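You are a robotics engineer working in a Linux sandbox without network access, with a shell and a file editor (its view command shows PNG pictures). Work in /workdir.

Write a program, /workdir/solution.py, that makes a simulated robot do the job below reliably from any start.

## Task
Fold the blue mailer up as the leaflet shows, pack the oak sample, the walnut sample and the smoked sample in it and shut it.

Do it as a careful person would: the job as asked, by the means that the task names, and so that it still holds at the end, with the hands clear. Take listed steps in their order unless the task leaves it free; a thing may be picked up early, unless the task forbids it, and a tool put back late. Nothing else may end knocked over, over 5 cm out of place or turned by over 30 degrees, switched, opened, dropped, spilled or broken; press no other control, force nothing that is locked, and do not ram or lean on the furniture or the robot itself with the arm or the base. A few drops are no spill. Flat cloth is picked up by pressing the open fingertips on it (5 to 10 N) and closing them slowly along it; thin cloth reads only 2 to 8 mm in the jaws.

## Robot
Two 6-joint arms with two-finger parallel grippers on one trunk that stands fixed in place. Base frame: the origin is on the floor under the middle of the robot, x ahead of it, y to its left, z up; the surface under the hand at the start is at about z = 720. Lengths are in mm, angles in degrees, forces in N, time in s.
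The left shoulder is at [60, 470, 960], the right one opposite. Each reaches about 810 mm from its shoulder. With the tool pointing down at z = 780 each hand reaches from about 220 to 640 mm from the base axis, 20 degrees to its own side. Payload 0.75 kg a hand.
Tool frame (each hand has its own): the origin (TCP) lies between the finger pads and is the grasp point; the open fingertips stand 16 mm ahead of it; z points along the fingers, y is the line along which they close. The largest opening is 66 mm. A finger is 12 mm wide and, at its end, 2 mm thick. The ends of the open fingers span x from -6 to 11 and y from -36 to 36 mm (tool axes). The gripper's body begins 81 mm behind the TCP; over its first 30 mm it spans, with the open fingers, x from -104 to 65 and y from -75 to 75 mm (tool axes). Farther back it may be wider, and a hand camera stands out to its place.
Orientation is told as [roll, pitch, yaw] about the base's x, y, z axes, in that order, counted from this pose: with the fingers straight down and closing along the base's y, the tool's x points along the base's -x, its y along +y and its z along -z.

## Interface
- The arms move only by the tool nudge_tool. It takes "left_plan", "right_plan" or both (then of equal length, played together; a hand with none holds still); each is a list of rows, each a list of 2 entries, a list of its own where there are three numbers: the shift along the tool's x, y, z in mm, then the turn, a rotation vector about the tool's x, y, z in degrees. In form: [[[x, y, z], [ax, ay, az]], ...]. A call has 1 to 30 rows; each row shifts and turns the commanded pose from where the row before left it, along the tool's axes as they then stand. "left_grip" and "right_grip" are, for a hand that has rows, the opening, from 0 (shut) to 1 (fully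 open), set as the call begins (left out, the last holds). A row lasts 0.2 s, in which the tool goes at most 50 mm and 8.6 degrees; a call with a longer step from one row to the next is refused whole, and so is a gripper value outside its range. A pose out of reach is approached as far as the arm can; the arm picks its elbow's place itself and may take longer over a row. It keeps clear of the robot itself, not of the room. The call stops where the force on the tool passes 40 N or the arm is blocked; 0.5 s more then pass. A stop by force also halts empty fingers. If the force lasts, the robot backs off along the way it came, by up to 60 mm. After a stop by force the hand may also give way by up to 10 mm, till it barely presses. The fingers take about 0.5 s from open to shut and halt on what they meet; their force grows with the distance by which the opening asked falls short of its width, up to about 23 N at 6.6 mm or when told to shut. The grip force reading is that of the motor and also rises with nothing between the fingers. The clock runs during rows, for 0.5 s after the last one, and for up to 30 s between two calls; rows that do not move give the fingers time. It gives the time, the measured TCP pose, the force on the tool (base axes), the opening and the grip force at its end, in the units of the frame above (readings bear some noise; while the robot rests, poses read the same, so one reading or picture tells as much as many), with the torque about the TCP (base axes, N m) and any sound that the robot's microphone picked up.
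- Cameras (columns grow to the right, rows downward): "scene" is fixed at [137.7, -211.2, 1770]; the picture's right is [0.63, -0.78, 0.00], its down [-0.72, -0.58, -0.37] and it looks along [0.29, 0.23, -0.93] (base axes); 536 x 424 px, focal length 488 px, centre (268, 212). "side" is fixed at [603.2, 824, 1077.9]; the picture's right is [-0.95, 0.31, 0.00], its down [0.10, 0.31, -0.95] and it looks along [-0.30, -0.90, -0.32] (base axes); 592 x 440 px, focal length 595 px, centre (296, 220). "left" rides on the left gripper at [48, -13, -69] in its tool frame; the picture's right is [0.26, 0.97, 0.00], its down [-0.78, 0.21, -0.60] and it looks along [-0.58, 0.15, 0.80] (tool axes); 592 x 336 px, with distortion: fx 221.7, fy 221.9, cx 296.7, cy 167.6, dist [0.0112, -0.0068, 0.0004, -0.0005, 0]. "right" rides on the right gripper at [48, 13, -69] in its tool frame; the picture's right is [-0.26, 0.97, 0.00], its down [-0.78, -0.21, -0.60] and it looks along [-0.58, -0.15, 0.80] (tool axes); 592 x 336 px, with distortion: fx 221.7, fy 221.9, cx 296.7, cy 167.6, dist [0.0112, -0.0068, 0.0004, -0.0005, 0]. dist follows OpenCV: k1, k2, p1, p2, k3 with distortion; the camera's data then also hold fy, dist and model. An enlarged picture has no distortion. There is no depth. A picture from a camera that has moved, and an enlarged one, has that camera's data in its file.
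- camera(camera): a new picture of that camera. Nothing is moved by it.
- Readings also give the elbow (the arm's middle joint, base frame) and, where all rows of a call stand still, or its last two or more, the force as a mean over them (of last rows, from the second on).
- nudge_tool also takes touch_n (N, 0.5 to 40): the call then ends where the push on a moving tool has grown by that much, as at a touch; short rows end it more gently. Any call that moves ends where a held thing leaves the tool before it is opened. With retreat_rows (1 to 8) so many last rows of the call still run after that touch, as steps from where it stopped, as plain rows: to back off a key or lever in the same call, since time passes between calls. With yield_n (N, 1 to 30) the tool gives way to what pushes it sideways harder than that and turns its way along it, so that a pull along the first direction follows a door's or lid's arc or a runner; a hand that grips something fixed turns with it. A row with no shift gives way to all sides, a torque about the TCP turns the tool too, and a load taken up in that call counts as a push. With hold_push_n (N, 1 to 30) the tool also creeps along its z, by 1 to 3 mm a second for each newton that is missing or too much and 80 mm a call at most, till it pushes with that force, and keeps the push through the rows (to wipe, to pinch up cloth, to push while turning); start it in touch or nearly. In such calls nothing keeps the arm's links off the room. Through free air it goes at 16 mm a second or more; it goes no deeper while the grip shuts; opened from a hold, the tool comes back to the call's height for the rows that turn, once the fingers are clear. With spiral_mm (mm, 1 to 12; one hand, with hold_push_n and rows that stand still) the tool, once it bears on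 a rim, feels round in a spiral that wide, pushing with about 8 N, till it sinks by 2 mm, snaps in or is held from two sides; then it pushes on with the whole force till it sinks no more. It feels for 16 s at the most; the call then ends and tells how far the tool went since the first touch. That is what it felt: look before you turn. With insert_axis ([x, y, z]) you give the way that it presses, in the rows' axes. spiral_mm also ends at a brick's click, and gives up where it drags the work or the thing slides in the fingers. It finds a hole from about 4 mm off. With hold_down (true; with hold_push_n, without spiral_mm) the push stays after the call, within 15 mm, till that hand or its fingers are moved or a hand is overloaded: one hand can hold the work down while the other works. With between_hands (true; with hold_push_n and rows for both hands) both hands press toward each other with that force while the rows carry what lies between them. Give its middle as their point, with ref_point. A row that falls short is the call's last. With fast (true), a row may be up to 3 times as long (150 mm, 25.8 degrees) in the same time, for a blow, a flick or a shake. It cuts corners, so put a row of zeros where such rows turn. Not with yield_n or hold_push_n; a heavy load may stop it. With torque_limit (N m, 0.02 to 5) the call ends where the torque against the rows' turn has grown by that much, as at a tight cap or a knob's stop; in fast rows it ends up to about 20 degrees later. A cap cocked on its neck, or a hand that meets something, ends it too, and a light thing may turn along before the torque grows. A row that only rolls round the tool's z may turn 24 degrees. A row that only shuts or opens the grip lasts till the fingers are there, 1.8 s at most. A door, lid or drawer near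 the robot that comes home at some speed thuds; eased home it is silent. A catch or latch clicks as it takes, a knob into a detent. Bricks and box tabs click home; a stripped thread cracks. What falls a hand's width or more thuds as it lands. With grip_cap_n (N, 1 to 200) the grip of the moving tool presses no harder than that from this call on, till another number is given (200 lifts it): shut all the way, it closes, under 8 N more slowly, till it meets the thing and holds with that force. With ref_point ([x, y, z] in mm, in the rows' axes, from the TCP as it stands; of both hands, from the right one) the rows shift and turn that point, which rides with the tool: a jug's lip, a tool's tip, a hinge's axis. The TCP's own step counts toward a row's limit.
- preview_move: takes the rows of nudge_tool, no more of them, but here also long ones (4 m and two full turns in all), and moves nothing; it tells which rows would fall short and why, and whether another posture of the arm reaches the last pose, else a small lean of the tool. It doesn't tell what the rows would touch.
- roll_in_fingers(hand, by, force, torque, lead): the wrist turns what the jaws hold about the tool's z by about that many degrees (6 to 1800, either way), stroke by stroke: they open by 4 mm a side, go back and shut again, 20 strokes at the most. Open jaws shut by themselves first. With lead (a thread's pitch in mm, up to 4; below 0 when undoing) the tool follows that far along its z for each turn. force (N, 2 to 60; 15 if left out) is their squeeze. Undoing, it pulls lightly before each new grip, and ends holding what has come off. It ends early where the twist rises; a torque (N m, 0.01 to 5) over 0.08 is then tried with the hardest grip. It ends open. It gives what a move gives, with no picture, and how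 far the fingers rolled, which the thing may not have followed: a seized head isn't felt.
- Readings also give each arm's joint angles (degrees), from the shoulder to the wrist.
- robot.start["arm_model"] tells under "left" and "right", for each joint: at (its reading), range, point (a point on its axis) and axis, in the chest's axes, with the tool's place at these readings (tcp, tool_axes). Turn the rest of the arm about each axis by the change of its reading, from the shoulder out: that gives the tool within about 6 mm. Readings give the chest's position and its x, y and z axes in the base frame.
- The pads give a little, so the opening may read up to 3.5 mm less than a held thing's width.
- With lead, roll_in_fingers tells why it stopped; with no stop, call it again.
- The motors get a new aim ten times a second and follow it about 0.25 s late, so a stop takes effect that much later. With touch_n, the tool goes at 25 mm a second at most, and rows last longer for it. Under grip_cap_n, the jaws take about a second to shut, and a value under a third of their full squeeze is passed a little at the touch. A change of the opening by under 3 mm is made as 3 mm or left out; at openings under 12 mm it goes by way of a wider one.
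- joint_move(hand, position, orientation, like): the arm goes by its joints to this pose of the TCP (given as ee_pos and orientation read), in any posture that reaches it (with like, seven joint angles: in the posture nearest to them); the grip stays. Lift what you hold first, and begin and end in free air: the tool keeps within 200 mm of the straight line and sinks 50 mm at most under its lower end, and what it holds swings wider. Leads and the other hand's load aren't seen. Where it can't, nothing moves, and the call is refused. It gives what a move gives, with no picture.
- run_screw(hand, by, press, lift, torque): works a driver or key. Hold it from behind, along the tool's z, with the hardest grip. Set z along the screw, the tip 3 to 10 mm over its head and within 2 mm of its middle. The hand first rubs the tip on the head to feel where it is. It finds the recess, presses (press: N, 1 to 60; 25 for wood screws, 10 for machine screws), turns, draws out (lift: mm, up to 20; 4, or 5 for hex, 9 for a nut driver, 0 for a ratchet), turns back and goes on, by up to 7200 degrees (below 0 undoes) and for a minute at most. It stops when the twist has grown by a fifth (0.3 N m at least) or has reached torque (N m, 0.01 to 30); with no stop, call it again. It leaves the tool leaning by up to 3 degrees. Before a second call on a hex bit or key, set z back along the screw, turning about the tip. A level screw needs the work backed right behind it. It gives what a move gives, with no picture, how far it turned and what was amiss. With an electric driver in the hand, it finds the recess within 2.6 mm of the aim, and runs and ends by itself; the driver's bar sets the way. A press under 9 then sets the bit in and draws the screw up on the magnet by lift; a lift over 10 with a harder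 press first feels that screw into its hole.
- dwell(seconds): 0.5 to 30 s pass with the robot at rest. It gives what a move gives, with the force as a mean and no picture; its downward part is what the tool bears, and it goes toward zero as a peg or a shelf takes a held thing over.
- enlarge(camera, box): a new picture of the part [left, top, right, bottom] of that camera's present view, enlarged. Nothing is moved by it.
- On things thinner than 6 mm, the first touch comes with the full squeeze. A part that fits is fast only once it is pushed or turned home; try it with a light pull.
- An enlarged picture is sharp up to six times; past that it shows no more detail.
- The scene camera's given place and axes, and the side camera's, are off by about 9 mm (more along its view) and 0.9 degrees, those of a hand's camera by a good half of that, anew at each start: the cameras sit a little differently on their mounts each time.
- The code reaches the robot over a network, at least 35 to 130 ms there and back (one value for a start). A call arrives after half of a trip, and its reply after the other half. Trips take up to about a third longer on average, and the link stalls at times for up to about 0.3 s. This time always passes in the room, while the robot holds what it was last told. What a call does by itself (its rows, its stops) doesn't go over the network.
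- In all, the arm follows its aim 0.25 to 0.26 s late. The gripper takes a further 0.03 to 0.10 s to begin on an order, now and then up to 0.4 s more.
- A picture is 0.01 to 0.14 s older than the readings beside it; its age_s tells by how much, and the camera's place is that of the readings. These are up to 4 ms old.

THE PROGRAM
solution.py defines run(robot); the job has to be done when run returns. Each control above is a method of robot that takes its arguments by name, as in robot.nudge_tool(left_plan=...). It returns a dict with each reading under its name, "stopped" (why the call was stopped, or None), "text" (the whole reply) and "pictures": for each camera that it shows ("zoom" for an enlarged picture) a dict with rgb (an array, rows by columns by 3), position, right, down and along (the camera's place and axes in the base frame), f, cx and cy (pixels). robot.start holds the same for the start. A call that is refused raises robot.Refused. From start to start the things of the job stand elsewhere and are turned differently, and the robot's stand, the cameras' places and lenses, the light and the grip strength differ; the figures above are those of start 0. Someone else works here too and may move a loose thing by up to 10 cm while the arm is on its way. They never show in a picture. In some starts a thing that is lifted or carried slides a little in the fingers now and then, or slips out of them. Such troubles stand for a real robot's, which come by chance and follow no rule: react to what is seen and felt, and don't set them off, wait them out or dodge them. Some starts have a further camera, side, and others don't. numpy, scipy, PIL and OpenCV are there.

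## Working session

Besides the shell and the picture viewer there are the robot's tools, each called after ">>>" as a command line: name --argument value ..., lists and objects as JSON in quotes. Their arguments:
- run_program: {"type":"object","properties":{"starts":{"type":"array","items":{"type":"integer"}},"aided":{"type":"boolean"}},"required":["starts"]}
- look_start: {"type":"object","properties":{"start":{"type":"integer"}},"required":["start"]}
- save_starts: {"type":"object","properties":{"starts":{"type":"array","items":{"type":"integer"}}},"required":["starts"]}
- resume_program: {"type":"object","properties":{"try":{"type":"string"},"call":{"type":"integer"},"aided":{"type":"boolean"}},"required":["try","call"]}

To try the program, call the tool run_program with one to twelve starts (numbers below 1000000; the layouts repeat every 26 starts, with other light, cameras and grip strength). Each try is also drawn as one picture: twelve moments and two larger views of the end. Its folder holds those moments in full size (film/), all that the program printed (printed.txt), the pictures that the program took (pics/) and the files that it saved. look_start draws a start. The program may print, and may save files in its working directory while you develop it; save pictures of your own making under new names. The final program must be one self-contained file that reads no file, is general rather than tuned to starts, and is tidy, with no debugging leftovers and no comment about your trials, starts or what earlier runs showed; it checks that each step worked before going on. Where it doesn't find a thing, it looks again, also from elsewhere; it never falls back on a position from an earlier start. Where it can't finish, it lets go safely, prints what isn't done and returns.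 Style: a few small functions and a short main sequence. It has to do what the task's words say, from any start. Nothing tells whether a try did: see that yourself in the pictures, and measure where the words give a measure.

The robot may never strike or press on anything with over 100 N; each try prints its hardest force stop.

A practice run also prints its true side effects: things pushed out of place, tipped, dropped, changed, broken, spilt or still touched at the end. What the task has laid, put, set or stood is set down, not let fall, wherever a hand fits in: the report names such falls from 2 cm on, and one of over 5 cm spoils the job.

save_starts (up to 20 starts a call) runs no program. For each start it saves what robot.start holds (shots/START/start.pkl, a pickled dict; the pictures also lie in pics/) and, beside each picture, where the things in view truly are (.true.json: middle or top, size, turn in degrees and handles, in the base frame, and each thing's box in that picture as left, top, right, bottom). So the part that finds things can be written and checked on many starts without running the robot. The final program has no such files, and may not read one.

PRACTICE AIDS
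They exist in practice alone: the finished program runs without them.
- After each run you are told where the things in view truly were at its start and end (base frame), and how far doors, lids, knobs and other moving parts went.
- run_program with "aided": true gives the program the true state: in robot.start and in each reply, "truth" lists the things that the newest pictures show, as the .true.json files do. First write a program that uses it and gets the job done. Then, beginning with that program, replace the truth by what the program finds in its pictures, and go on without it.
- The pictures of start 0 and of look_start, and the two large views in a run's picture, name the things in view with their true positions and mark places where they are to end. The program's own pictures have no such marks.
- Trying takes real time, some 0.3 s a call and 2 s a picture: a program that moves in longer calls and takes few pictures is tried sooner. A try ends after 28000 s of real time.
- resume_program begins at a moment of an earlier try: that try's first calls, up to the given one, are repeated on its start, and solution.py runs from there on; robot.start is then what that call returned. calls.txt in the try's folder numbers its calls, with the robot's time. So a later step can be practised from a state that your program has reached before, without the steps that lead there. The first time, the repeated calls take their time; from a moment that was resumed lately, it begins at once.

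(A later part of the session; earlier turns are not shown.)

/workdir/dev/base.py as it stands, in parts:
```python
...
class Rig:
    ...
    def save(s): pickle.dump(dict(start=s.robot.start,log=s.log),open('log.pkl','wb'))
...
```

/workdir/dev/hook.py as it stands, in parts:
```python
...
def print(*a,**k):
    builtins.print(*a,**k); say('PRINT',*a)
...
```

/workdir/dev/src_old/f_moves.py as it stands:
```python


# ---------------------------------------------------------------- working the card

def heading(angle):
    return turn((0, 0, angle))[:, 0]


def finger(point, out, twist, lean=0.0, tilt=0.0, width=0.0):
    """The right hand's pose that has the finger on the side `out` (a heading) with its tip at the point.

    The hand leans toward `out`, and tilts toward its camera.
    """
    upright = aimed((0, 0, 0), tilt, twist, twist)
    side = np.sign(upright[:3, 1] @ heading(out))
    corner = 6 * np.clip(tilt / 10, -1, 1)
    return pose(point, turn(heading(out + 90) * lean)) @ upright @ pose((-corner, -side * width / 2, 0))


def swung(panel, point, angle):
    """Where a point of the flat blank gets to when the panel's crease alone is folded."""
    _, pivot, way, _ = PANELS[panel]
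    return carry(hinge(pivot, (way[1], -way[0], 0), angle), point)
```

```bash
cd /workdir && python3 - <<'E'
from PIL import Image, ImageDraw
import glob
fs=['782_zoom','790_right','792_right','794_zoom','824_right','826_right','828_zoom','829_right','831_right','833_zoom']
W=480
ims=[]
for f in fs:
    im=Image.open(f'runs/075_start175/pics/{f}.png').convert('RGB')
    im=im.resize((W,int(im.height*W/im.width)))
    ImageDraw.Draw(im).text((4,4),f,fill='yellow')
    ims.append(im)
H=max(i.height for i in ims)
out=Image.new('RGB',(W*4,H*3))
for k,i in enumerate(ims): out.paste(i,((k%4)*W,(k//4)*H))
out.save('dev/a.png')
E
cat src/b_arms.py src/f_moves.py
```

```text
# ---------------------------------------------------------------- the arms

TIP = pose((2.5, 0, 16))                                # middle of the fingertips' edge, from the TCP
JOINTS = [0, 1, 3, 4, 5, 6]                             # the readings that are real joints
FRICTION = np.array([0.25, 0.68, 0.42, 0.2, 0.25, 0.2])  # how far each joint trails its command
SOFTNESS = np.array([0.85, 0.29, 0.4, 2.5, 0.95, 3.5])   # how far each joint gives, degrees per N m
PACE = np.array([3.6, 3.6, 4.5, 7, 7, 7])                # degrees a row, for one joint alone
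OPENING = 66.0


class Arm:
    """One arm's model. Poses are those of the fingertips as they truly stand."""

    def __init__(self, name, start):
        model, chest = start["arm_model"][name], np.array(start["chest position"])
        self.name = name
        self.rest = np.array(model["at"])[JOINTS]
        self.limits = np.array(model["range"])[JOINTS]
        self.points = np.array(model["point"])[JOINTS] + chest
        self.axes = [unit(axis) for axis in np.array(model["axis"])[JOINTS]]
        tool_axes = Rotation.from_matrix(np.array(model["tool_axes"]).T).as_matrix()
        self.tool = pose(model["tcp"] + chest, tool_axes)
        self.offset = np.zeros(6)                       # true minus read joint angles
        self.lag = np.array([FRICTION, -FRICTION])      # read minus commanded, going down and going up
        self.read(start)
        self.mount = inverse(self.chain(self.joints)[0]) @ camera_pose(start["pictures"][name])
        self.adopt()

    def chain(self, joints):
        """The TCP's pose and the joints' points and axes."""
        motion, points, axes = np.eye(4), [], []
        for point, axis, angle in zip(self.points, self.axes, joints - self.rest):
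            points.append(carry(motion, point))
            axes.append(motion[:3, :3] @ axis)
            motion = motion @ hinge(point, axis, angle)
        return motion @ self.tool, np.array(points), np.array(axes)

    def solve(self, target, joints):
        """The joint angles near the given ones that put the TCP at the target, or None."""
        joints = np.array(joints, float)
        for _ in range(40):
            now, points, axes = self.chain(joints)
            error = np.r_[target[:3, 3] - now[:3, 3], turn_vector(target[:3, :3] @ now[:3, :3].T)]
            if np.abs(error).max() < 0.01:
                return joints
            jacobian = np.vstack([np.radians(np.cross(axes, now[:3, 3] - points).T), axes.T])
            step = np.linalg.solve(jacobian.T @ jacobian + 1e-4 * np.eye(6), jacobian.T @ error)
            joints += step * min(1, 15 / np.abs(step).max())
        return None

    def joints_for(self, tip, near):
        """The joint angles near the given ones for the fingertips, or None. The last roll may fall a little short."""
        joints = self.solve(tip @ inverse(TIP), near + self.offset)
        if joints is None:
            return None
        allowed = np.clip(joints - self.offset, self.limits[:, 0] + 2, self.limits[:, 1] - 2)
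        short = np.abs(joints - self.offset - allowed)
        return allowed if short[:5].max() < 0.01 and short[5] < 12 and allowed[2] > 18 else None

    def posture(self, tip):
        """The joint angles that put the fingertips there with the wrist bent its usual way, or None."""
        for roll in (-90, 0, 90):
            joints = self.solve(tip @ inverse(TIP), self.rest * (1, 1, 1, 0, 1, 0) + (0, 0, 0, 0, 0, roll))
            if joints is not None:
                if joints[4] < 0:
                    joints = joints * (1, 1, 1, 1, -1, 1) + (0, 0, 0, 180, 0, 180)
                joints = self.joints_for(tip, wrap(joints) - self.offset)
            if joints is not None:
                return joints
        return None

    def reaches(self, tip):
        joints = self.posture(tip)
        return joints is not None and joints[4] > 13

    def read(self, reply):
        angles = reply[self.name + "_orientation"]
        rotation = Rotation.from_euler("xyz", angles, degrees=True).as_matrix() @ np.diag([-1, 1, -1])
        coarse = np.array(reply[self.name + "_joint angles"])[JOINTS]
        fine = self.solve(pose(reply[self.name + "_ee_pos"], rotation), coarse)
        self.joints = coarse if fine is None or np.abs(fine - coarse).max() > 0.3 else fine
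        self.width = reply[self.name + "_width"]
        self.force = np.array(reply[self.name + "_contact_force"])

    def adopt(self):
        """Take the place where the arm stands as its goal and its command."""
        self.goal, self.command = self.joints.copy(), self.joints.copy()
        self.drive, self.trim, self.push = np.zeros(6), np.zeros(6), np.zeros(3)

    def tip(self, joints=None):
        return self.chain((self.joints if joints is None else joints) + self.offset)[0] @ TIP

    def aim(self):
        return self.tip(self.goal)

    def levers(self, joints):
        tool, points, axes = self.chain(joints)
        return np.cross(axes, (tool @ TIP)[:3, 3] - points)

    def step_to(self, joints, push):
        """The step that brings the joints there, leading each by what friction and the wanted push hold back."""
        self.drive = np.clip(self.drive + (joints - self.goal) / 0.06, -1, 1)
        self.trim *= np.exp(-np.abs(joints - self.goal))
        share = (self.drive + 1) / 2
        command = joints + self.trim - (self.lag[0] * (1 - share) + self.lag[1] * share)
        command += SOFTNESS * (self.levers(joints) @ push) / 1000
        step = inverse(self.chain(self.command)[0]) @ self.chain(command)[0]
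        self.goal, self.command, self.push = joints, command, push
        return step

    def learn(self, gain=0.15):
        """Learn the joints' friction from what they, at rest in free air, miss of their goal."""
        for joint in np.flatnonzero(np.abs(self.drive) == 1):
            self.lag[int(self.drive[joint] > 0), joint] -= gain * np.clip(self.goal - self.joints, -1, 1)[joint]

    def resync(self):
        """If the arm, at rest in free air, stands far off its goal, its command is not what it was taken for."""
        if np.abs(self.goal - self.joints).max() > 1.5:
            self.command = self.command + self.joints - self.goal
            self.goal = self.joints.copy()

    def correct(self):
        """Drive on the joints that are to blame for the fingertips' error."""
        levers = np.radians(np.linalg.norm(self.levers(self.joints), axis=1))
        miss = np.clip(self.goal - self.joints, -1, 1)
        for joint in np.flatnonzero(np.abs(miss) * levers > 0.5):
            if miss[joint] * self.drive[joint] > 0.99 * abs(miss[joint]):
                self.trim[joint] += 0.7 * miss[joint]
            else:
                self.drive[joint], self.trim[joint] = np.sign(miss[joint]), 0


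class Rig:
    """The robot: moves its fingertips along paths and takes pictures."""

    def __init__(self, robot):
        self.robot = robot
        self.arms = {name: Arm(name, robot.start) for name in HANDS}
        self.heard = ""

    def send(self, steps, grips, **options):
        """Play the hands' steps together, as rows that are short enough."""
        rows = {name: [] for name in steps}
        for together in zip(*steps.values()):
            parts = int(np.max([np.divide(gap(np.eye(4), step), (49, 8.4)) for step in together])) + 1
            for name, step in zip(steps, together):
                marks = [between(np.eye(4), step, part / parts) for part in range(parts + 1)]
                rows[name] += [[row[:3, 3].tolist(), turn_vector(row).tolist()]
                               for row in inverse(marks[:-1]) @ marks[1:]]
        for first in range(0, max(map(len, rows.values())), 30):
            arguments = {name + "_plan": own[first:first + 30] for name, own in rows.items()}
            arguments.update({name + "_grip": width / OPENING for name, width in grips.items()})
            self.take(self.robot.nudge_tool(**arguments, **options))

    def take(self, reply):
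        self.heard += reply["text"]
        for arm in self.arms.values():
            arm.read(reply)
        if reply["stopped"]:
            for arm in self.arms.values():
                arm.adopt()
            raise (Slip if "left the tool" in reply["stopped"] else Trouble)(reply["stopped"])

    def move(self, paths, speed=20.0, grips=None, pushes=None, **options):
        """Take each hand through its poses, all hands in step; speed is in mm a row.

        pushes gives, for a hand, the force (N, base axes) that it is to put on the work at each pose.
        """
        paths = {name: np.reshape(path, (-1, 4, 4)) for name, path in paths.items()}
        pushes = {name: np.reshape((pushes or {}).get(name, arm.push), (-1, 3)) for name, arm in self.arms.items()}
        tracks = {name: [(self.arms[name].goal, self.arms[name].push)] for name in paths}
        last = {name: arm.aim() for name, arm in self.arms.items()}
        for index in range(max(len(path) for path in paths.values())):
            goals = {name: path[min(index, len(path) - 1)] for name, path in paths.items()}
            gaps = np.array([gap(last[name], goals[name]) for name in paths])
            count = int(np.ceil(max(gaps[:, 0].max() / speed, gaps[:, 1].max() / min(5, speed / 2), 0.5)))
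            for name, track in tracks.items():
                forces = np.linspace(track[-1][1], pushes[name][min(index, len(pushes[name]) - 1)], count + 1)
                for step in range(1, count + 1):
                    joints = self.arms[name].joints_for(between(last[name], goals[name], step / count), track[-1][0])
                    if joints is None:
                        raise Trouble(f"the {name} hand cannot reach {goals[name][:3, 3].round()}")
                    track.append((joints, forces[step]))
            last |= goals
        try:
            self.send({name: [self.arms[name].step_to(*step) for step in track[1:]]
                       for name, track in tracks.items()}, grips or {}, **options)
        except Slip:
            self.move(last, speed, grips, {name: push[-1] for name, push in pushes.items()})

    def travel(self, tips, grips=None):
        """Take hands through free air by their joints."""
        goals = {name: self.arms[name].posture(tip) for name, tip in tips.items()}
        if any(goal is None for goal in goals.values()):
            raise Trouble("a hand cannot reach its place")
        count = int(max(np.abs((goal - self.arms[name].goal) / PACE).sum() for name, goal in goals.items())) + 2
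        self.send({name: [self.arms[name].step_to(joints, np.zeros(3))
                          for joints in np.linspace(self.arms[name].goal, goal, count)[1:]]
                   for name, goal in goals.items()}, grips or {})

    def press(self, name, force):
        """From now on the hand pushes with this force (N, base axes) on what it touches."""
        arm = self.arms[name]
        self.move({name: [arm.aim()] * 2}, pushes={name: [(arm.push + force) / 2, force]})

    def insist(self, name, way, most):
        """Push harder along a way, with `most` N at the most, till the fingertips are at their goal."""
        arm = self.arms[name]
        give = np.radians(SOFTNESS) @ (arm.levers(arm.goal) @ way) ** 2 / 1000
        for _ in range(5):
            short, spare = (arm.aim() - arm.tip())[:3, 3] @ way, most - arm.push @ way
            if short < 0.8 or spare < 0.1:
                break
            self.press(name, arm.push + way * min(short / give, spare))

    def grip(self, name, width, rows, **options):
        self.move({name: [self.arms[name].aim()] * rows}, grips={name: width}, **options)

    def settle(self, *names, within=1.2):
        """Bring hands that are in free air exactly to their goals."""
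        for name in names:
            self.arms[name].learn()
        for _ in range(5):
            off = [self.arms[name] for name in names if gap(self.arms[name].tip(), self.arms[name].aim())[0] > within]
            if not off:
                return
            for arm in off:
                arm.correct()
            self.send({arm.name: [arm.step_to(arm.goal, arm.push)] for arm in off}, {})

    def picture(self, camera, box=None):
        if box is None:
            reply = self.robot.camera(camera=camera)
        else:
            reply = self.robot.enlarge(camera=camera, box=[float(edge) for edge in box])
        return next(iter(reply["pictures"].values()))


def camera_pose(picture):
    axes = np.column_stack([picture["right"], picture["down"], picture["along"]])
    return pose(picture["position"], Rotation.from_matrix(axes).as_matrix())


# ---------------------------------------------------------------- a hand at work

NEAR = flat_pose(312, -10, -90)                         # where the blank's far edge is in reach
FAR = flat_pose(396, -5, -90)                           # where its near edge is clear of the robot's stand
BENCH = flat_pose(375, -5, -90)                         # where the mailer stands for the rest of the work
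STILL = (0, 0, 0)


def aimed(position, lean=0.0, toward=0.0, twist=0.0):
    """A fingertip pose in the mailer's frame, for the right hand.

    Upright and untwisted, the fingers close along v with the camera on the right. The hand then leans by
    `lean` in the direction `toward` (0: right, 90: toward the lid).
    """
    return pose(position, turn(heading(toward + 90) * lean) @ turn((0, 0, twist)) @ np.diag([1.0, -1, -1]))


def finger(point, out, twist, lean=0.0, tilt=0.0, width=0.0):
    """The right hand's pose that has the finger on the side `out` (a heading) with its tip at the point.

    The hand leans toward `out`, and tilts toward its camera.
    """
    upright = aimed((0, 0, 0), tilt, twist, twist)
    side = np.sign(upright[:3, 1] @ heading(out))
    corner = 6 * np.clip(tilt / 10, -1, 1)
    return pose(point, turn(heading(out + 90) * lean)) @ upright @ pose((-corner, -side * width / 2, 0))


def swung(panel, point, angle):
    """Where a point of the flat blank gets to when the panel's crease alone is folded."""
    _, pivot, way, _ = PANELS[panel]
    return carry(hinge(pivot, (way[1], -way[0], 0), angle), point)


def cos(angle):
    return np.cos(np.radians(angle))


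def sin(angle):
    return np.sin(np.radians(angle))


HOME = aimed((260, -20, 160), 15)
VIEWPOINTS = [HOME, aimed((190, -80, 190), 12, -45, -45), aimed((210, 70, 200), 15, 20, 30)]


class Hand:
    """One hand. Poses and forces are given in the mailer's frame as for the right hand, and mirrored for the left."""

    def __init__(self, name, eyes):
        self.name, self.eyes, self.rig, self.arm = name, eyes, eyes.rig, eyes.rig.arms[name]
        self.other = None

    @property
    def folds(self):
        return self.eyes.mailer.folds

    def frame(self, panel, folds=None):
        """What takes a panel's points from the flat blank to the mailer's frame, with some creases folded anew."""
        return Mailer(np.eye(4), self.folds | (folds or {})).frames()[panel]

    def mirrored(self, matrix):
        side = HANDS[self.name]
        return np.diag([side, 1, 1, 1]) @ matrix @ np.diag([1, side, 1, 1])

    def placed(self, matrix, place=None):
        return (self.eyes.mailer.place if place is None else place) @ self.mirrored(matrix)

    def force(self, push):
        return (np.array(push, float) * (HANDS[self.name], 1, 1)) @ self.eyes.mailer.place[:3, :3].T

    def at(self):
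        return self.mirrored(inverse(self.eyes.mailer.place) @ self.arm.tip())

    def go(self, path, speed=20, push=None, width=None):
        """Go through poses along straight lines."""
        self.rig.move({self.name: self.placed(np.array(path))}, speed, None if width is None else {self.name: width},
                      None if push is None else {self.name: self.force(push)})

    def sweep(self, pose_at, start, end, speed=10, push_at=lambda angle: STILL, step=10):
        """Follow a crease from one angle to another."""
        angles = np.linspace(start, end, int(abs(end - start) / step) + 2)[1:]
        self.go([pose_at(angle) for angle in angles], speed, [push_at(angle) for angle in angles])

    def fly(self, matrix, width=None, place=None):
        self.rig.travel({self.name: self.placed(matrix, place)}, None if width is None else {self.name: width})

    def press(self, push):
        self.rig.press(self.name, self.force(push))

    def insist(self, way, most):
        self.rig.insist(self.name, self.force(unit(way)), most)

    def grip(self, width, rows=4, **options):
        self.rig.grip(self.name, width, rows, **options)

    def settle(self, within=1.2):
        self.rig.settle(self.name, within=within)

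    def wait(self, seconds=5):
        """Keep still: card takes a fold better the longer it is held."""
        self.rig.take(self.rig.robot.dwell(seconds=seconds))

    def back_off(self, distance, height):
        """Stop pushing, draw back along the fingers and then go up."""
        self.press(STILL)
        drawn = self.arm.aim() @ pose((0, 0, -distance))
        self.rig.move({self.name: [drawn, shift(drawn, z=max(TABLE + height - drawn[2, 3], 0))]}, 12)

    def home(self):
        self.fly(HOME, OPENING, BENCH)
        self.arm.resync()

    def withdraw(self):
        """Let go and get clear, wherever the hand is."""
        self.press(STILL)
        self.grip(min(self.arm.width + 12, OPENING), grip_cap_n=200)
        self.back_off(70, 90)
        here = self.at()
        if here[0, 3] < 200:
            self.go(shift(here, x=200 - here[0, 3]))
        self.home()

    def stand_at(self, viewpoint):
        if gap(self.arm.aim(), self.placed(viewpoint, BENCH))[0] > 1 or self.arm.width < OPENING - 3:
            self.fly(viewpoint, OPENING, BENCH)

    def look(self, expected=None, spread=20):
        """Find the mailer again; expected gives the angles that some creases should now have."""
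        eyes, expected = self.eyes, expected or {}
        guesses = [eyes.mailer.bent(expected), eyes.mailer] if expected else [eyes.mailer]
        loose = {name: (min(angle, self.folds[name]) - spread, max(angle, self.folds[name]) + spread)
                 for name, angle in expected.items()}
        for count, distance in ((len(guesses), 40), (2, 160), (3, 160), (3, 360)):
            views = []
            for viewpoint in VIEWPOINTS[:count]:
                self.stand_at(viewpoint)
                views.append(eyes.view(self.name))
            self.stand_at(HOME)
            if eyes.follow([eyes.overview(guesses, distance)] + views, guesses, loose, distance):
                return
        raise Trouble("the mailer cannot be made out")

    def attempt(self, action, *arguments):
        """Do something; if the robot stops over it, get clear. Tells whether it ran through."""
        held = self.other.arm.aim(), self.other.arm.push
        try:
            action(self, *arguments)
            return True
        except Trouble as trouble:
            print(f"{action.__name__.replace('_', ' ')}: {trouble}")
            self.rig.move({self.other.name: held[0]}, 5, pushes={self.other.name: held[1]})
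            self.withdraw()
            return False

    def fold(self, action, expected, least, tries=4):
        """Repeat an action, which is told how often it has failed, till the first expected crease rests folded."""
        crease = next(iter(expected))
        for failures in range(tries):
            if self.folds[crease] < least:
                self.attempt(action, failures)
                self.look(expected)
        if self.folds[crease] < least:
            raise Trouble(f"the {crease} rests at {self.folds[crease]:.0f} degrees")


def both_fly(hands, matrix):
    hands[0].rig.travel({hand.name: hand.placed(matrix, BENCH) for hand in hands},
                        {hand.name: OPENING for hand in hands})


# ---------------------------------------------------------------- calibrating

SIGHTS = [aimed((40, 10, 55), twist=-45), aimed((100, 30, 70)), aimed((110, 30, 70), 30), aimed((150, 20, 70), 45),
          aimed((110, 30, 80), 30, 0, -60), aimed((80, 30, 90), 20, 60, -80), aimed((60, 0, 70), twist=-90),
          aimed((70, 20, 80), 10, 0, 50)]
ASIDE = aimed((330, -20, 220), 10)


def find_blank(hands):
    """The scene camera's view of the blank, with the arms out of its way."""
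    for aside in (ASIDE, aimed((420, -80, 300), 10), aimed((300, 90, 120), 20)):
        both_fly(hands, aside)
        view = hands[0].eyes.find_blank()
        if view:
            return view
    raise Trouble("the blank is not in sight")


def find_fingertips(hand):
    """Show the fingertips to their camera, before the blue of the blank."""
    for lean, u, v, twist in product((10, 30), (40, 0, 100, 160), (10, 50, 90, -20), (-90, 0)):
        over = aimed((u, v, 50), lean, 0, twist)
        tip = hand.placed(over)
        eye, around = (tip @ inverse(TIP) @ hand.arm.mount)[:3, 3], carry(tip, block((-6, 16), (-46, 46), (0,)))
        backed = np.isfinite(hand.eyes.mailer.covers(eye, around)).all()
        if backed and tip[0, 3] > 285 and hand.arm.reaches(tip):
            hand.fly(over)
            if hand.eyes.find_fingertips(hand.name):
                return True
    return False


def sight_blank(hand):
    """Look at the blank from many postures. Tells whether enough of them showed it."""
    x, y = hand.eyes.mailer.place[:2, 3]
    place, seen = flat_pose(np.clip(x + 10, 325, 345), np.clip(y, -45, 45), -90), 0
    for height in (130, 180):
        hand.fly(aimed((60, 10, height), twist=-45), OPENING, place)
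        if hand.eyes.sight(hand.name):
            if find_fingertips(hand):
                for sight in SIGHTS:
                    hand.fly(sight, place=place)
                    hand.settle(3)
                    seen += hand.eyes.sight(hand.name)
            break
    hand.fly(ASIDE, place=BENCH)
    return seen >= 5


def calibrate(left, right):
    """Find out where the fingertips and the cameras truly are, with the flat blank as the gauge."""
    eyes = left.eyes
    for _ in range(4):
        find_blank((left, right))
        first, eyes.sightings = eyes.mailer.place, []
        if sight_blank(left) and sight_blank(right) and np.median(eyes.calibrate()) < 2:
            place = eyes.mailer.place
            view = find_blank((left, right))
            distance, angle = gap(first, eyes.mailer.place)
            if distance < 2.5 and angle < 0.8:
                view.camera = place @ inverse(eyes.mailer.place) @ view.camera
                eyes.mailer, eyes.scene = Mailer(place), view
                view = eyes.overview([eyes.mailer], 30)
                if locate_camera(view, eyes.mailer, place[:3, 3], (10, 1.2)) > 0.6:
                    eyes.scene.camera = view.camera
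                    return
    raise Trouble("the arms cannot be calibrated on the blank")
```

View /workdir/dev/a.png

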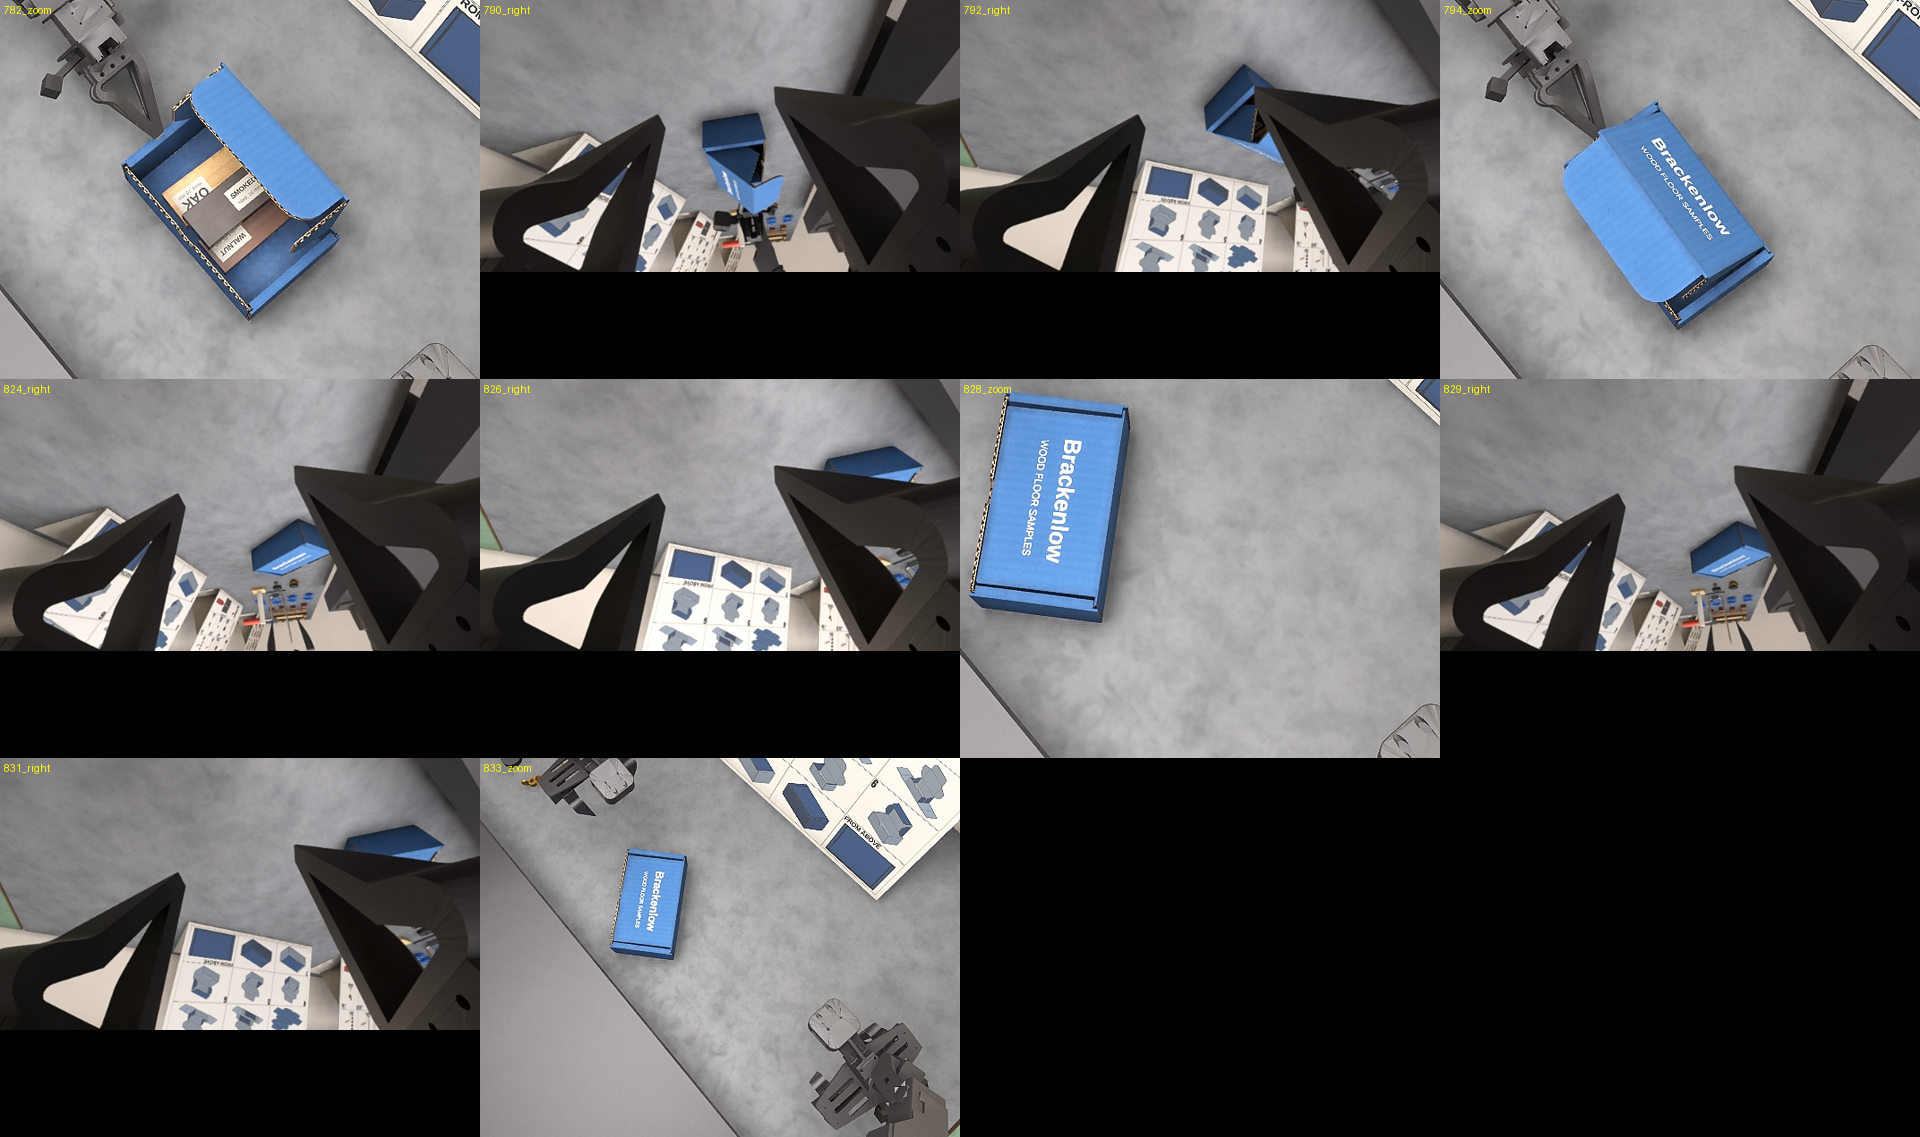

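```bash
cd /workdir && cat > solution.py <<'E'
import numpy as np
from scipy.spatial.transform import Rotation
from PIL import Image

def show(robot, r, tag):
    print(tag, r["left_ee_pos"], r["left_orientation"], r["left_contact_force"], r["left_width"], r["stopped"] if "stopped" in r else "")
    p = robot.camera(camera="left")["pictures"]["left"]["rgb"]
    Image.fromarray(np.asarray(p, np.uint8)).save(f"probe_{tag}_left.png")
    p = robot.enlarge(camera="scene", box=[100, 120, 380, 340])["pictures"]["zoom"]["rgb"]
    Image.fromarray(np.asarray(p, np.uint8)).save(f"probe_{tag}_scene.png")
    p = robot.camera(camera="right")["pictures"]["right"]["rgb"]
    Image.fromarray(np.asarray(p, np.uint8)).save(f"probe_{tag}_right.png")
    try:
        p = robot.camera(camera="side")["pictures"]["side"]["rgb"]
        Image.fromarray(np.asarray(p, np.uint8)).save(f"probe_{tag}_side.png")
    except Exception as e:
        pass

def up(r, mm, n):
    R = Rotation.from_euler("xyz", r["left_orientation"], degrees=True).as_matrix() @ np.diag([-1, 1, -1])
    return [[(R.T @ [0, 0, mm / n]).tolist(), [0, 0, 0]]] * n

def run(robot):
    r = robot.start
    show(robot, r, "0")
    r = robot.nudge_tool(left_plan=[[[0, 0, -10], [0, 0, 0]]] * 3)
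    show(robot, r, "1")
    r = robot.nudge_tool(left_plan=up(r, 24, 2))
    show(robot, r, "2")
E
```

```text
(no output)
```

>>> resume_program --try "075_start175" --call 760

```text
start 175: the program ran to its end; ended at 1757 s after 14 calls; force stops 0; side effects: post box left roll is still touched; picture: runs/076_start175/film.png
truly, at the start (base frame, mm): blue mailer middle [353.0, -101.0, 721.0], turned -71.0 degrees; oak sample middle [386.0, 350.0, 728.0], turned -41.0 degrees; blue mailer inside top [356.0, -100.0, 723.0], turned -71.0 degrees; walnut sample middle [463.0, 143.0, 728.0], turned 143.0 degrees; smoked sample middle [610.0, -227.0, 728.0], turned -12.0 degrees; blue mailer right outer wall middle [391.0, -214.0, 721.0], turned to -0.0 degrees (shut 90.0, open 0.0); blue mailer right wall top middle [401.0, -246.0, 721.0], turned to -0.0 degrees (shut 90.0, open 0.0); blue mailer right front ear middle [311.0, -229.0, 721.0], turned to -0.0 degrees (shut 90.0, open 0.0); blue mailer right back ear middle [463.0, -178.0, 721.0], turned to 0.0 degrees (shut 90.0, open 0.0); blue mailer left inner wall middle [293.0, 75.0, 721.0], turned to -0.0 degrees (shut 90.0, open 0.0); blue mailer right inner wall middle [412.0, -277.0, 721.0], turned to -0.0 degrees (shut 90.0, open 0.0); blue mailer front wall middle [275.0, -127.0, 721.0], turned to 0.0 degrees (shut 90.0, open 0.0); blue mailer left wall top middle [304.0, 44.0, 721.0], turned to -0.0 degrees (shut 90.0, open 0.0); blue mailer back wall middle [431.0, -75.0, 721.0], turned to -0.0 degrees (shut 90.0, open 0.0); blue mailer left outer wall middle [315.0, 12.0, 721.0], turned to -0.0 degrees (shut 90.0, open 0.0); blue mailer left back ear middle [395.0, 26.0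, 721.0], turned to 0.0 degrees (shut 90.0, open 0.0)
truly, at the end (base frame, mm): blue mailer middle [377.0, 35.0, 744.0], turned -96.0 degrees; blue mailer left wall top middle [383.0, 101.0, 825.0], turned to 84.4 degrees (shut 90.0, open 0.0); blue mailer left outer wall middle [384.0, 112.0, 796.0], turned to 89.6 degrees (shut 90.0, open 0.0); blue mailer left lid wing middle [385.0, 100.0, 799.0], turned to 89.0 degrees (shut 90.0, open 0.0); blue mailer left inner wall middle [384.0, 105.0, 796.0], turned to 94.9 degrees (shut 90.0, open 0.0); blue mailer lid middle [376.0, 20.0, 801.0], turned to 91.3 degrees (shut 90.0, open 0.0); blue mailer tuck flap middle [328.0, 32.0, 773.0], turned to 88.3 degrees (shut 90.0, open 0.0); blue mailer front wall middle [325.0, 32.0, 773.0], turned to 89.3 degrees (shut 90.0, open 0.0); blue mailer back wall middle [427.0, 22.0, 774.0], turned to 91.1 degrees (shut 90.0, open 0.0); blue mailer right lid wing middle [370.0, -48.0, 760.0], turned to 92.3 degrees (shut 90.0, open 0.0); blue mailer right inner wall middle [368.0, -52.0, 755.0], turned to 97.9 degrees (shut 90.0, open 0.0); blue mailer right wall top middle [367.0, -63.0, 782.0], turned to 81.4 degrees (shut 90.0, open 0.0); blue mailer right outer wall middle [368.0, -58.0, 751.0], turned to 89.6 degrees (shut 90.0, open 0.0); mailer leaflet middle [715.0, 72.0, 853.0], turned -87.0 degrees; steel collar middle [373.0, 470.0, 725.0], turned 180.0 degrees; brass wing nut middle [298.0, 468.0, 730.0], turned -20.0 degrees
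truly, parts that move: blue mailer right outer wall turns from 90 (shut) to 0 (open) degrees: -0 at the start, -0 to 90.4 on the way, 89.6 at the end; blue mailer right wall top turns from 90 (shut) to 0 (open) degrees: -0 at the start, -0.2 to 98.5 on the way, 81.4 at the end; blue mailer right front ear turns from 90 (shut) to 0 (open) degrees: -0 at the start, -29.5 to 157.6 on the way, 89.4 at the end; blue mailer right back ear turns from 90 (shut) to 0 (open) degrees: 0 at the start, -30.8 to 152.7 on the way, 89.4 at the end; blue mailer left inner wall turns from 90 (shut) to 0 (open) degrees: -0 at the start, -0 to 109.6 on the way, 94.9 at the end; blue mailer right inner wall turns from 90 (shut) to 0 (open) degrees: -0 at the start, -0 to 108.9 on the way, 97.9 at the end; blue mailer front wall turns from 90 (shut) to 0 (open) degrees: 0 at the start, 0 to 149.1 on the way, 89.3 at the end; blue mailer left wall top turns from 90 (shut) to 0 (open) degrees: -0 at the start, -0.8 to 97.4 on the way, 84.4 at the end
0 [386.7, 98.4, 800.2] [-70.8, -1.9, 2.2] [0.1, 0.1, -8.4] 0.0 None
1 [386.9, 123.7, 811.0] [-70.9, -1.9, 2.3] [5.7, -5.0, -8.0] 0.0 None
2 [385.9, 124.1, 834.9] [-71.3, -2.4, 2.2] [5.5, -3.8, -7.8] 0.0 None
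```

```bash
cd /workdir && cat src/*.py > solution.py; ls runs/076_start175/ && python3 - <<'E'
from PIL import Image, ImageDraw
import glob
fs=sorted(glob.glob('runs/076_start175/**/probe_*.png',recursive=True))
W=620
ims=[]
for f in fs:
    im=Image.open(f).convert('RGB')
    im=im.resize((W,int(im.height*W/im.width)))
    ImageDraw.Draw(im).text((4,4),f.split('/')[-1],fill='yellow')
    ims.append(im)
H=max(i.height for i in ims)
n=len(ims)//3
out=Image.new('RGB',(W*n,H*3))
for k,i in enumerate(ims): out.paste(i,((k%n)*W,(k//n)*H))
out.save('dev/a.png')
E
```

```text
calls.txt
film
film.png
pics
printed.txt
probe_0_left.png
probe_0_right.png
probe_0_scene.png
probe_0_side.png
probe_1_left.png
probe_1_right.png
probe_1_scene.png
probe_1_side.png
probe_2_left.png
probe_2_right.png
probe_2_scene.png
probe_2_side.png
solution.py
```

View /workdir/dev/a.png

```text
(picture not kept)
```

```bash
cd /workdir; cat dev/build.sh; cat dev/x.py; sed -n 1,200p dev/hook.py 2>/dev/null | head -150; ls dev; ls shots | head -40
```

```text
#!/bin/bash
cd /workdir; cat src/*.py dev/hook.py "$@" > solution.py; python3 -m py_compile solution.py
UPTO=2
_sd=set_down; _k=[0]
def set_down(hand,tip):
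    _k[0]+=1
    if _k[0]==1: raise Trouble("injected fault")
    _sd(hand,tip)

# ---- dev hooks
import pickle, os, time, traceback, builtins, gzip
from PIL import Image as _Image
_out=open('log.txt','w'); _all=open('all.txt','w'); _n=[0]; _S={}
def say(*a):
    with np.printoptions(precision=1,suppress=True,linewidth=200): builtins.print(*a,file=_out,flush=True)
def print(*a,**k):
    builtins.print(*a,**k); say('PRINT',*a)
def _short(n): return ''.join(w[0] for w in n.split()) if ' ' in n else n
class Spy:
    def __init__(s,r): s._r=r; s.start=r.start; s.Refused=r.Refused; s.truth={}; s.when={}; s.calls=0; s.clock=0; s.fmax=0; s.note(r.start)
    def note(s,r):
        s.clock=r.get('clock',s.clock)
        if r.get('pictures') and r.get('truth') is not None:
            for t in r['truth']: s.truth[t['name']]=t; s.when[t['name']]=s.clock
    def __getattr__(s,k):
        def f(**kw):
            r=getattr(s._r,k)(**kw); s.calls+=1; s.note(r)
            if k not in('camera','enlarge') and 'eyes' in _S:
                fs=[f for f in traceback.extract_stack()[:-1] if f.name not in('send','take','move','travel','go','fly','sweep','press','grip','settle','_wait2','wait')]
                e=_S['eyes']; P=inverse(e.mailer.place); o='#%d t%.0f %s:%d'%(s.calls,s.clock,fs[-1].name,fs[-1].lineno)
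                for n,a in e.rig.arms.items():
                    a.read(r); t=(P@a.tip())[:3,3]; g=(P@a.aim())[:3,3]
                    o+=' | %s%s at%s err%s push%s F%s w%.1f'%(n[0].upper(),'*' if n+'_plan' in kw else ' ',t.round(0).astype(int).tolist(),(t-g).round(1).tolist(),(P[:3,:3]@a.push).round(0).astype(int).tolist(),(P[:3,:3]@a.force).round(0).astype(int).tolist(),a.width)
                builtins.print(o.replace(', ',','),file=_all,flush=True)
            t=[l for l in r.get('text','').split('\n') if l and not l.startswith(('stops so far','left_','right_','chest','clock','left joints','right joints'))]
            if t and k not in('camera','enlarge'): say('   #%d'%s.calls,*[x[:160] for x in t])
            return r
        return f
    def folds(s): return {n[12:]:t['now'] for n,t in s.truth.items() if 'now' in t and n.startswith('blue mailer')}
def overlay(view,mailer=None,reach=4):
    im=view.rgb.astype(np.uint8).copy()
    cs,_=cv2.findContours(view.hidden,cv2.RETR_LIST,cv2.CHAIN_APPROX_NONE); cv2.drawContours(im,cs,-1,(255,0,255),1)
    if mailer is not None:
        e=Edges(view,mailer,reach); P=view.pixels(e.points(mailer.frames()))
        for p,sh,fo in zip(P,e.shown,e.found):
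            if sh: cv2.circle(im,tuple(int(x) for x in p*16),14,(0,255,0) if fo else (255,0,0),-1,cv2.LINE_AA,4)
    return im
def keep(im,tag):
    _n[0]+=1; _Image.fromarray(im).save('v%03d_%s.jpg'%(_n[0],tag.replace(' ','_')),quality=90)
def snap(tag,half=170,cams=('side',),at=(0,0,50)):
    rig=_S['eyes'].rig; mailer=_S['eyes'].mailer
    for cam in cams:
        if cam in HANDS: keep(rig.picture(cam)['rgb'],tag); continue
        if cam not in _S['start']['pictures']: cam='scene'
        p=_S['start']['pictures'][cam]
        v=View(p,camera_pose(p)); P=carry(mailer.place,at); q=v.pixels(P); H,W=p['rgb'].shape[:2]
        h=min(half*p['f']/np.linalg.norm(P-p['position']),H/2); w=h*W/H; x=np.clip(q[0],w,W-w); y=np.clip(q[1],h,H-h)
        keep(rig.picture(cam,[x-w,y-h,x+w,y+h])['rgb'],'%d_%s'%(rig.robot.calls,tag))
    say('#%d snap'%rig.robot.calls,tag,_truth())
def _truth():
    spy=_S['spy']; t=spy.truth.get('blue mailer')
    if not t: return ''
    return 'T(%.0f,%.0f,%.1f tilt %.0f) '%(*t['centre'][:2],t['yaw'],t['tilt'])+' '.join('%s=%.0f'%(_short(n[12:]),x['now']) for n,x in sorted(spy.truth.items()) if 'now' in x and n.startswith('blue mailer') and abs(x['now'])>2 and spy.clock-spy.when[n]<_S.get('age',1.5))
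def _pack(v): return dict(v.__dict__,rgb=v.rgb.astype(np.uint8),blue=None,card=None)
def _unpack(d):
    v=View.__new__(View); v.__dict__.update(d); v.rgb=v.rgb.astype(np.float32); v.blue=300*(v.rgb[...,2]-v.rgb[...,0])/(v.rgb[...,2]+v.rgb[...,0]+40); v.card=blue_evidence(v.blue,v.hidden==0); return v
def checkpoint(tag=''):
    e=_S['eyes']; spy=_S['spy']
    st=dict(arms={n:a.__dict__ for n,a in e.rig.arms.items()},eyes={k:v for k,v in e.__dict__.items() if k not in('rig','mailer','scene')},scene=_pack(e.scene),mailer=e.mailer.__dict__,calls=spy.calls,origin=_S['origin'],step=_S.get('step'))
    pickle.dump(st,open('ck_%d.pkl'%spy.calls,'wb'))
_follow=Eyes.follow
def _follow2(self,views,guesses,loose,distance):
    guess=guesses[0]; spy=_S['spy']; t0=time.process_time(); ok=_follow(self,views,guesses,loose,distance); dt=time.process_time()-t0; vs,m=_S['fit']
    pickle.dump(dict(views=[_pack(v) for v in views],guess=guess.__dict__,before=guesses[-1].__dict__,loose=loose,distance=distance,fit=m.__dict__,locked=set(self.locked),truth={n:t for n,t in spy.truth.items() if spy.clock-spy.when[n]<9},ok=ok),open('look_%d.pkl'%spy.calls,'wb'))
    views=vs; ims=[overlay(v,m) for v in views[:3]]; h=340; keep(np.hstack([cv2.resize(i,(i.shape[1]*h//i.shape[0],h),interpolation=cv2.INTER_AREA) for i in ims]),'%d_look'%spy.calls)
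    say('#%d t%.0f look %s E(%.0f,%.0f,%.1f)'%(spy.calls,spy.clock,'ok' if ok else 'FAIL',*m.place[:2,3],yaw_of(m.place)),' '.join('%s=%.0f'%(_short(n),a) for n,a in m.folds.items() if abs(a)>2),'| %d/%d %.1fs'%(*tally(views,m),dt),*['%s %d/%d'%(_short(n),*tally(views,m,hanging_on(n,loose))) for n in loose])
    _S['age']=9 if loose else 1.5
    if spy.truth: say('          ',_truth())
    _S['age']=1.5
    if ok: checkpoint()
    return ok
Eyes.follow=_follow2
_fit=fit_mailer
def fit_mailer(*a,**k): _S['fit']=_fit(*a,**k); return _S['fit']
_attempt=Hand.attempt
def _attempt2(self,action,*a):
    say('#%d t%.0f %s %s'%(_S['spy'].calls,_S['spy'].clock,self.name,action.__name__),*[x for x in a if isinstance(x,(int,str))]); return _attempt(self,action,*a)
Hand.attempt=_attempt2
_wait=Hand.wait
def _wait2(self,seconds=5):
    _wait(self,seconds); say('      hold err',(self.at()-self.mirrored(inverse(self.eyes.mailer.place)@self.arm.aim()))[:3,3],'F',self.arm.force)
    if SNAP: snap('hold')
Hand.wait=_wait2
_fs=find_samples
def find_samples(views,woods):
    spy=_S['spy']; t0=time.process_time(); r=_fs(views,woods)
    pickle.dump(dict(views=[_pack(v) for v in views],woods=woods,truth=spy.truth),open('survey_%d.pkl'%spy.calls,'wb'))
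    say('#%d samples %.1fs'%(spy.calls,time.process_time()-t0),*['%s(%.0f,%.0f,%.0f)'%(w,*t[:2,3],yaw_of(t)) for w,t in r.items()],'T',*['%s(%.0f,%.0f,%.0f)'%(w,*spy.truth[w+' sample']['centre'][:2],spy.truth[w+' sample']['yaw']) for w in WOODS if w+' sample' in spy.truth]); return r
_ms=measure_sample
def measure_sample(view,top,distance,least):
    spy=_S['spy']; r=_ms(view,top,distance,least); im=overlay(view)
    if r is not None: cv2.polylines(im,[view.pixels(carry(r,[(-42,-20,0),(42,-20,0),(42,20,0),(-42,20,0)])).astype(np.int32)],True,(0,255,0),1)
    keep(im,'%d_sample'%spy.calls); pickle.dump(dict(view=_pack(view),top=top,distance=distance,truth=spy.truth),open('measure_%d.pkl'%spy.calls,'wb'))
    say('#%d measure'%spy.calls,None if r is None else np.r_[r[:3,3],yaw_of(r)],'guess',np.r_[top[:3,3],yaw_of(top)],*['T%s'%np.r_[t['centre'],t['yaw']].round(1).tolist() for n,t in spy.truth.items() if n.endswith('sample') and np.linalg.norm(t['centre']-top[:3,3])<35]); return r
_sight=Eyes.sight
def _sight2(self,name):
    ok=_sight(self,name); say('   #%d sight'%_S['spy'].calls,name,ok,*([self.calibrate(),self.rig.arms[name].offset] if not ok or sum(s[0]==name for s in self.sightings)==9 else [])) if not ok or sum(s[0]==name for s in self.sightings)==9 else 0; return ok
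Eyes.sight=_sight2
_ff=Eyes.find_fingertips
def _ff2(self,name):
    m=self.rig.arms[name].mount; ok=_ff(self,name); say('   #%d tips'%_S['spy'].calls,name,ok,(self.rig.arms[name].mount-m)[:3,3]); return ok
Eyes.find_fingertips=_ff2
def _stepper(name,f,k):
    def g(l,r):
        _S['step']=k; say('== #%d t%.0f real %.0f step %d %s'%(_S['spy'].calls,_S['spy'].clock,time.time()-_S['t0'],k,name)); checkpoint(); f(l,r)
    return g
STEPS=[(n,_stepper(n,f,k)) for k,(n,f) in enumerate(STEPS)]
SNAP=False; RESUME=None; FIRST=None; UPTO=None; NEXT=None
_run=run; _Eyes=Eyes
def run(robot):
    global Eyes,STEPS
    spy=_S['spy']=Spy(robot); _S['t0']=time.time(); first=0
    if RESUME:
        import glob
        d=glob.glob('/workdir/runs/%03d_start%s'%(RESUME[0],RESUME[2] if len(RESUME)>2 else '*'))[0]; st=pickle.load(open(d+'/ck_%d.pkl'%RESUME[1],'rb')); _S['origin']=st['origin']
        spy.start=pickle.load(open(glob.glob('/workdir/runs/*/start_%s.pkl'%st['origin'])[0],'rb')); spy.calls=st['calls']; first=st['step'] if NEXT is None else NEXT; _S['step']=st['step']
    else:
        _S['origin']='%d'%(time.time()*1000); pickle.dump(dict(robot.start),open('start_%s.pkl'%_S['origin'],'wb'))
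    _S['start']=spy.start
    def make(rig):
        e=_S['eyes']=_Eyes(rig)
        if RESUME:
            for n,a in rig.arms.items(): a.__dict__.update(st['arms'][n])
            e.__dict__.update(st['eyes']); e.scene=_unpack(st['scene']); e.mailer=Mailer(st['mailer']['place'],st['mailer']['folds'])
        return e
    Eyes=make; STEPS=([('dev',FIRST)] if FIRST else [])+STEPS[first:UPTO]
    try: _run(spy)
    except Exception: say(traceback.format_exc()); raise
    say('== end #%d t%.0f real %.0f'%(spy.calls,spy.clock,time.time()-_S['t0']))
R.pkl
W.pkl
a.png
an.py
b.png
base.py
build.sh
dry.py
geo.py
hook.py
kin.py
lay.py
lid.sh
lidhook.py
lk.py
log.sh
m0.png
m1.png
m2.png
mont.py
old
pnp.py
reach.py
rect.py
s1.py
s2.py
show.py
solution_v1.py
solution_v2.py
solution_v3.py
src_old
sub.py
sum.sh
sumwalls.sh
t1.py
t2.out
t2.py
t3.py
t4.py
t5.py
t6.py
t7.py
tq.py
tq2.py
x.py
0
1
10
100
101
102
103
104
105
106
107
108
109
11
110
111
112
113
114
115
116
117
118
12
13
14
15
16
17
18
19
2
20
21
22
23
24
25
3
34
```

>>> save_starts --starts '[175]'

```text
shots/175: start.pkl, pics/000_scene.true.json, pics/000_right.true.json, pics/000_left.true.json, pics/000_side.true.json
```

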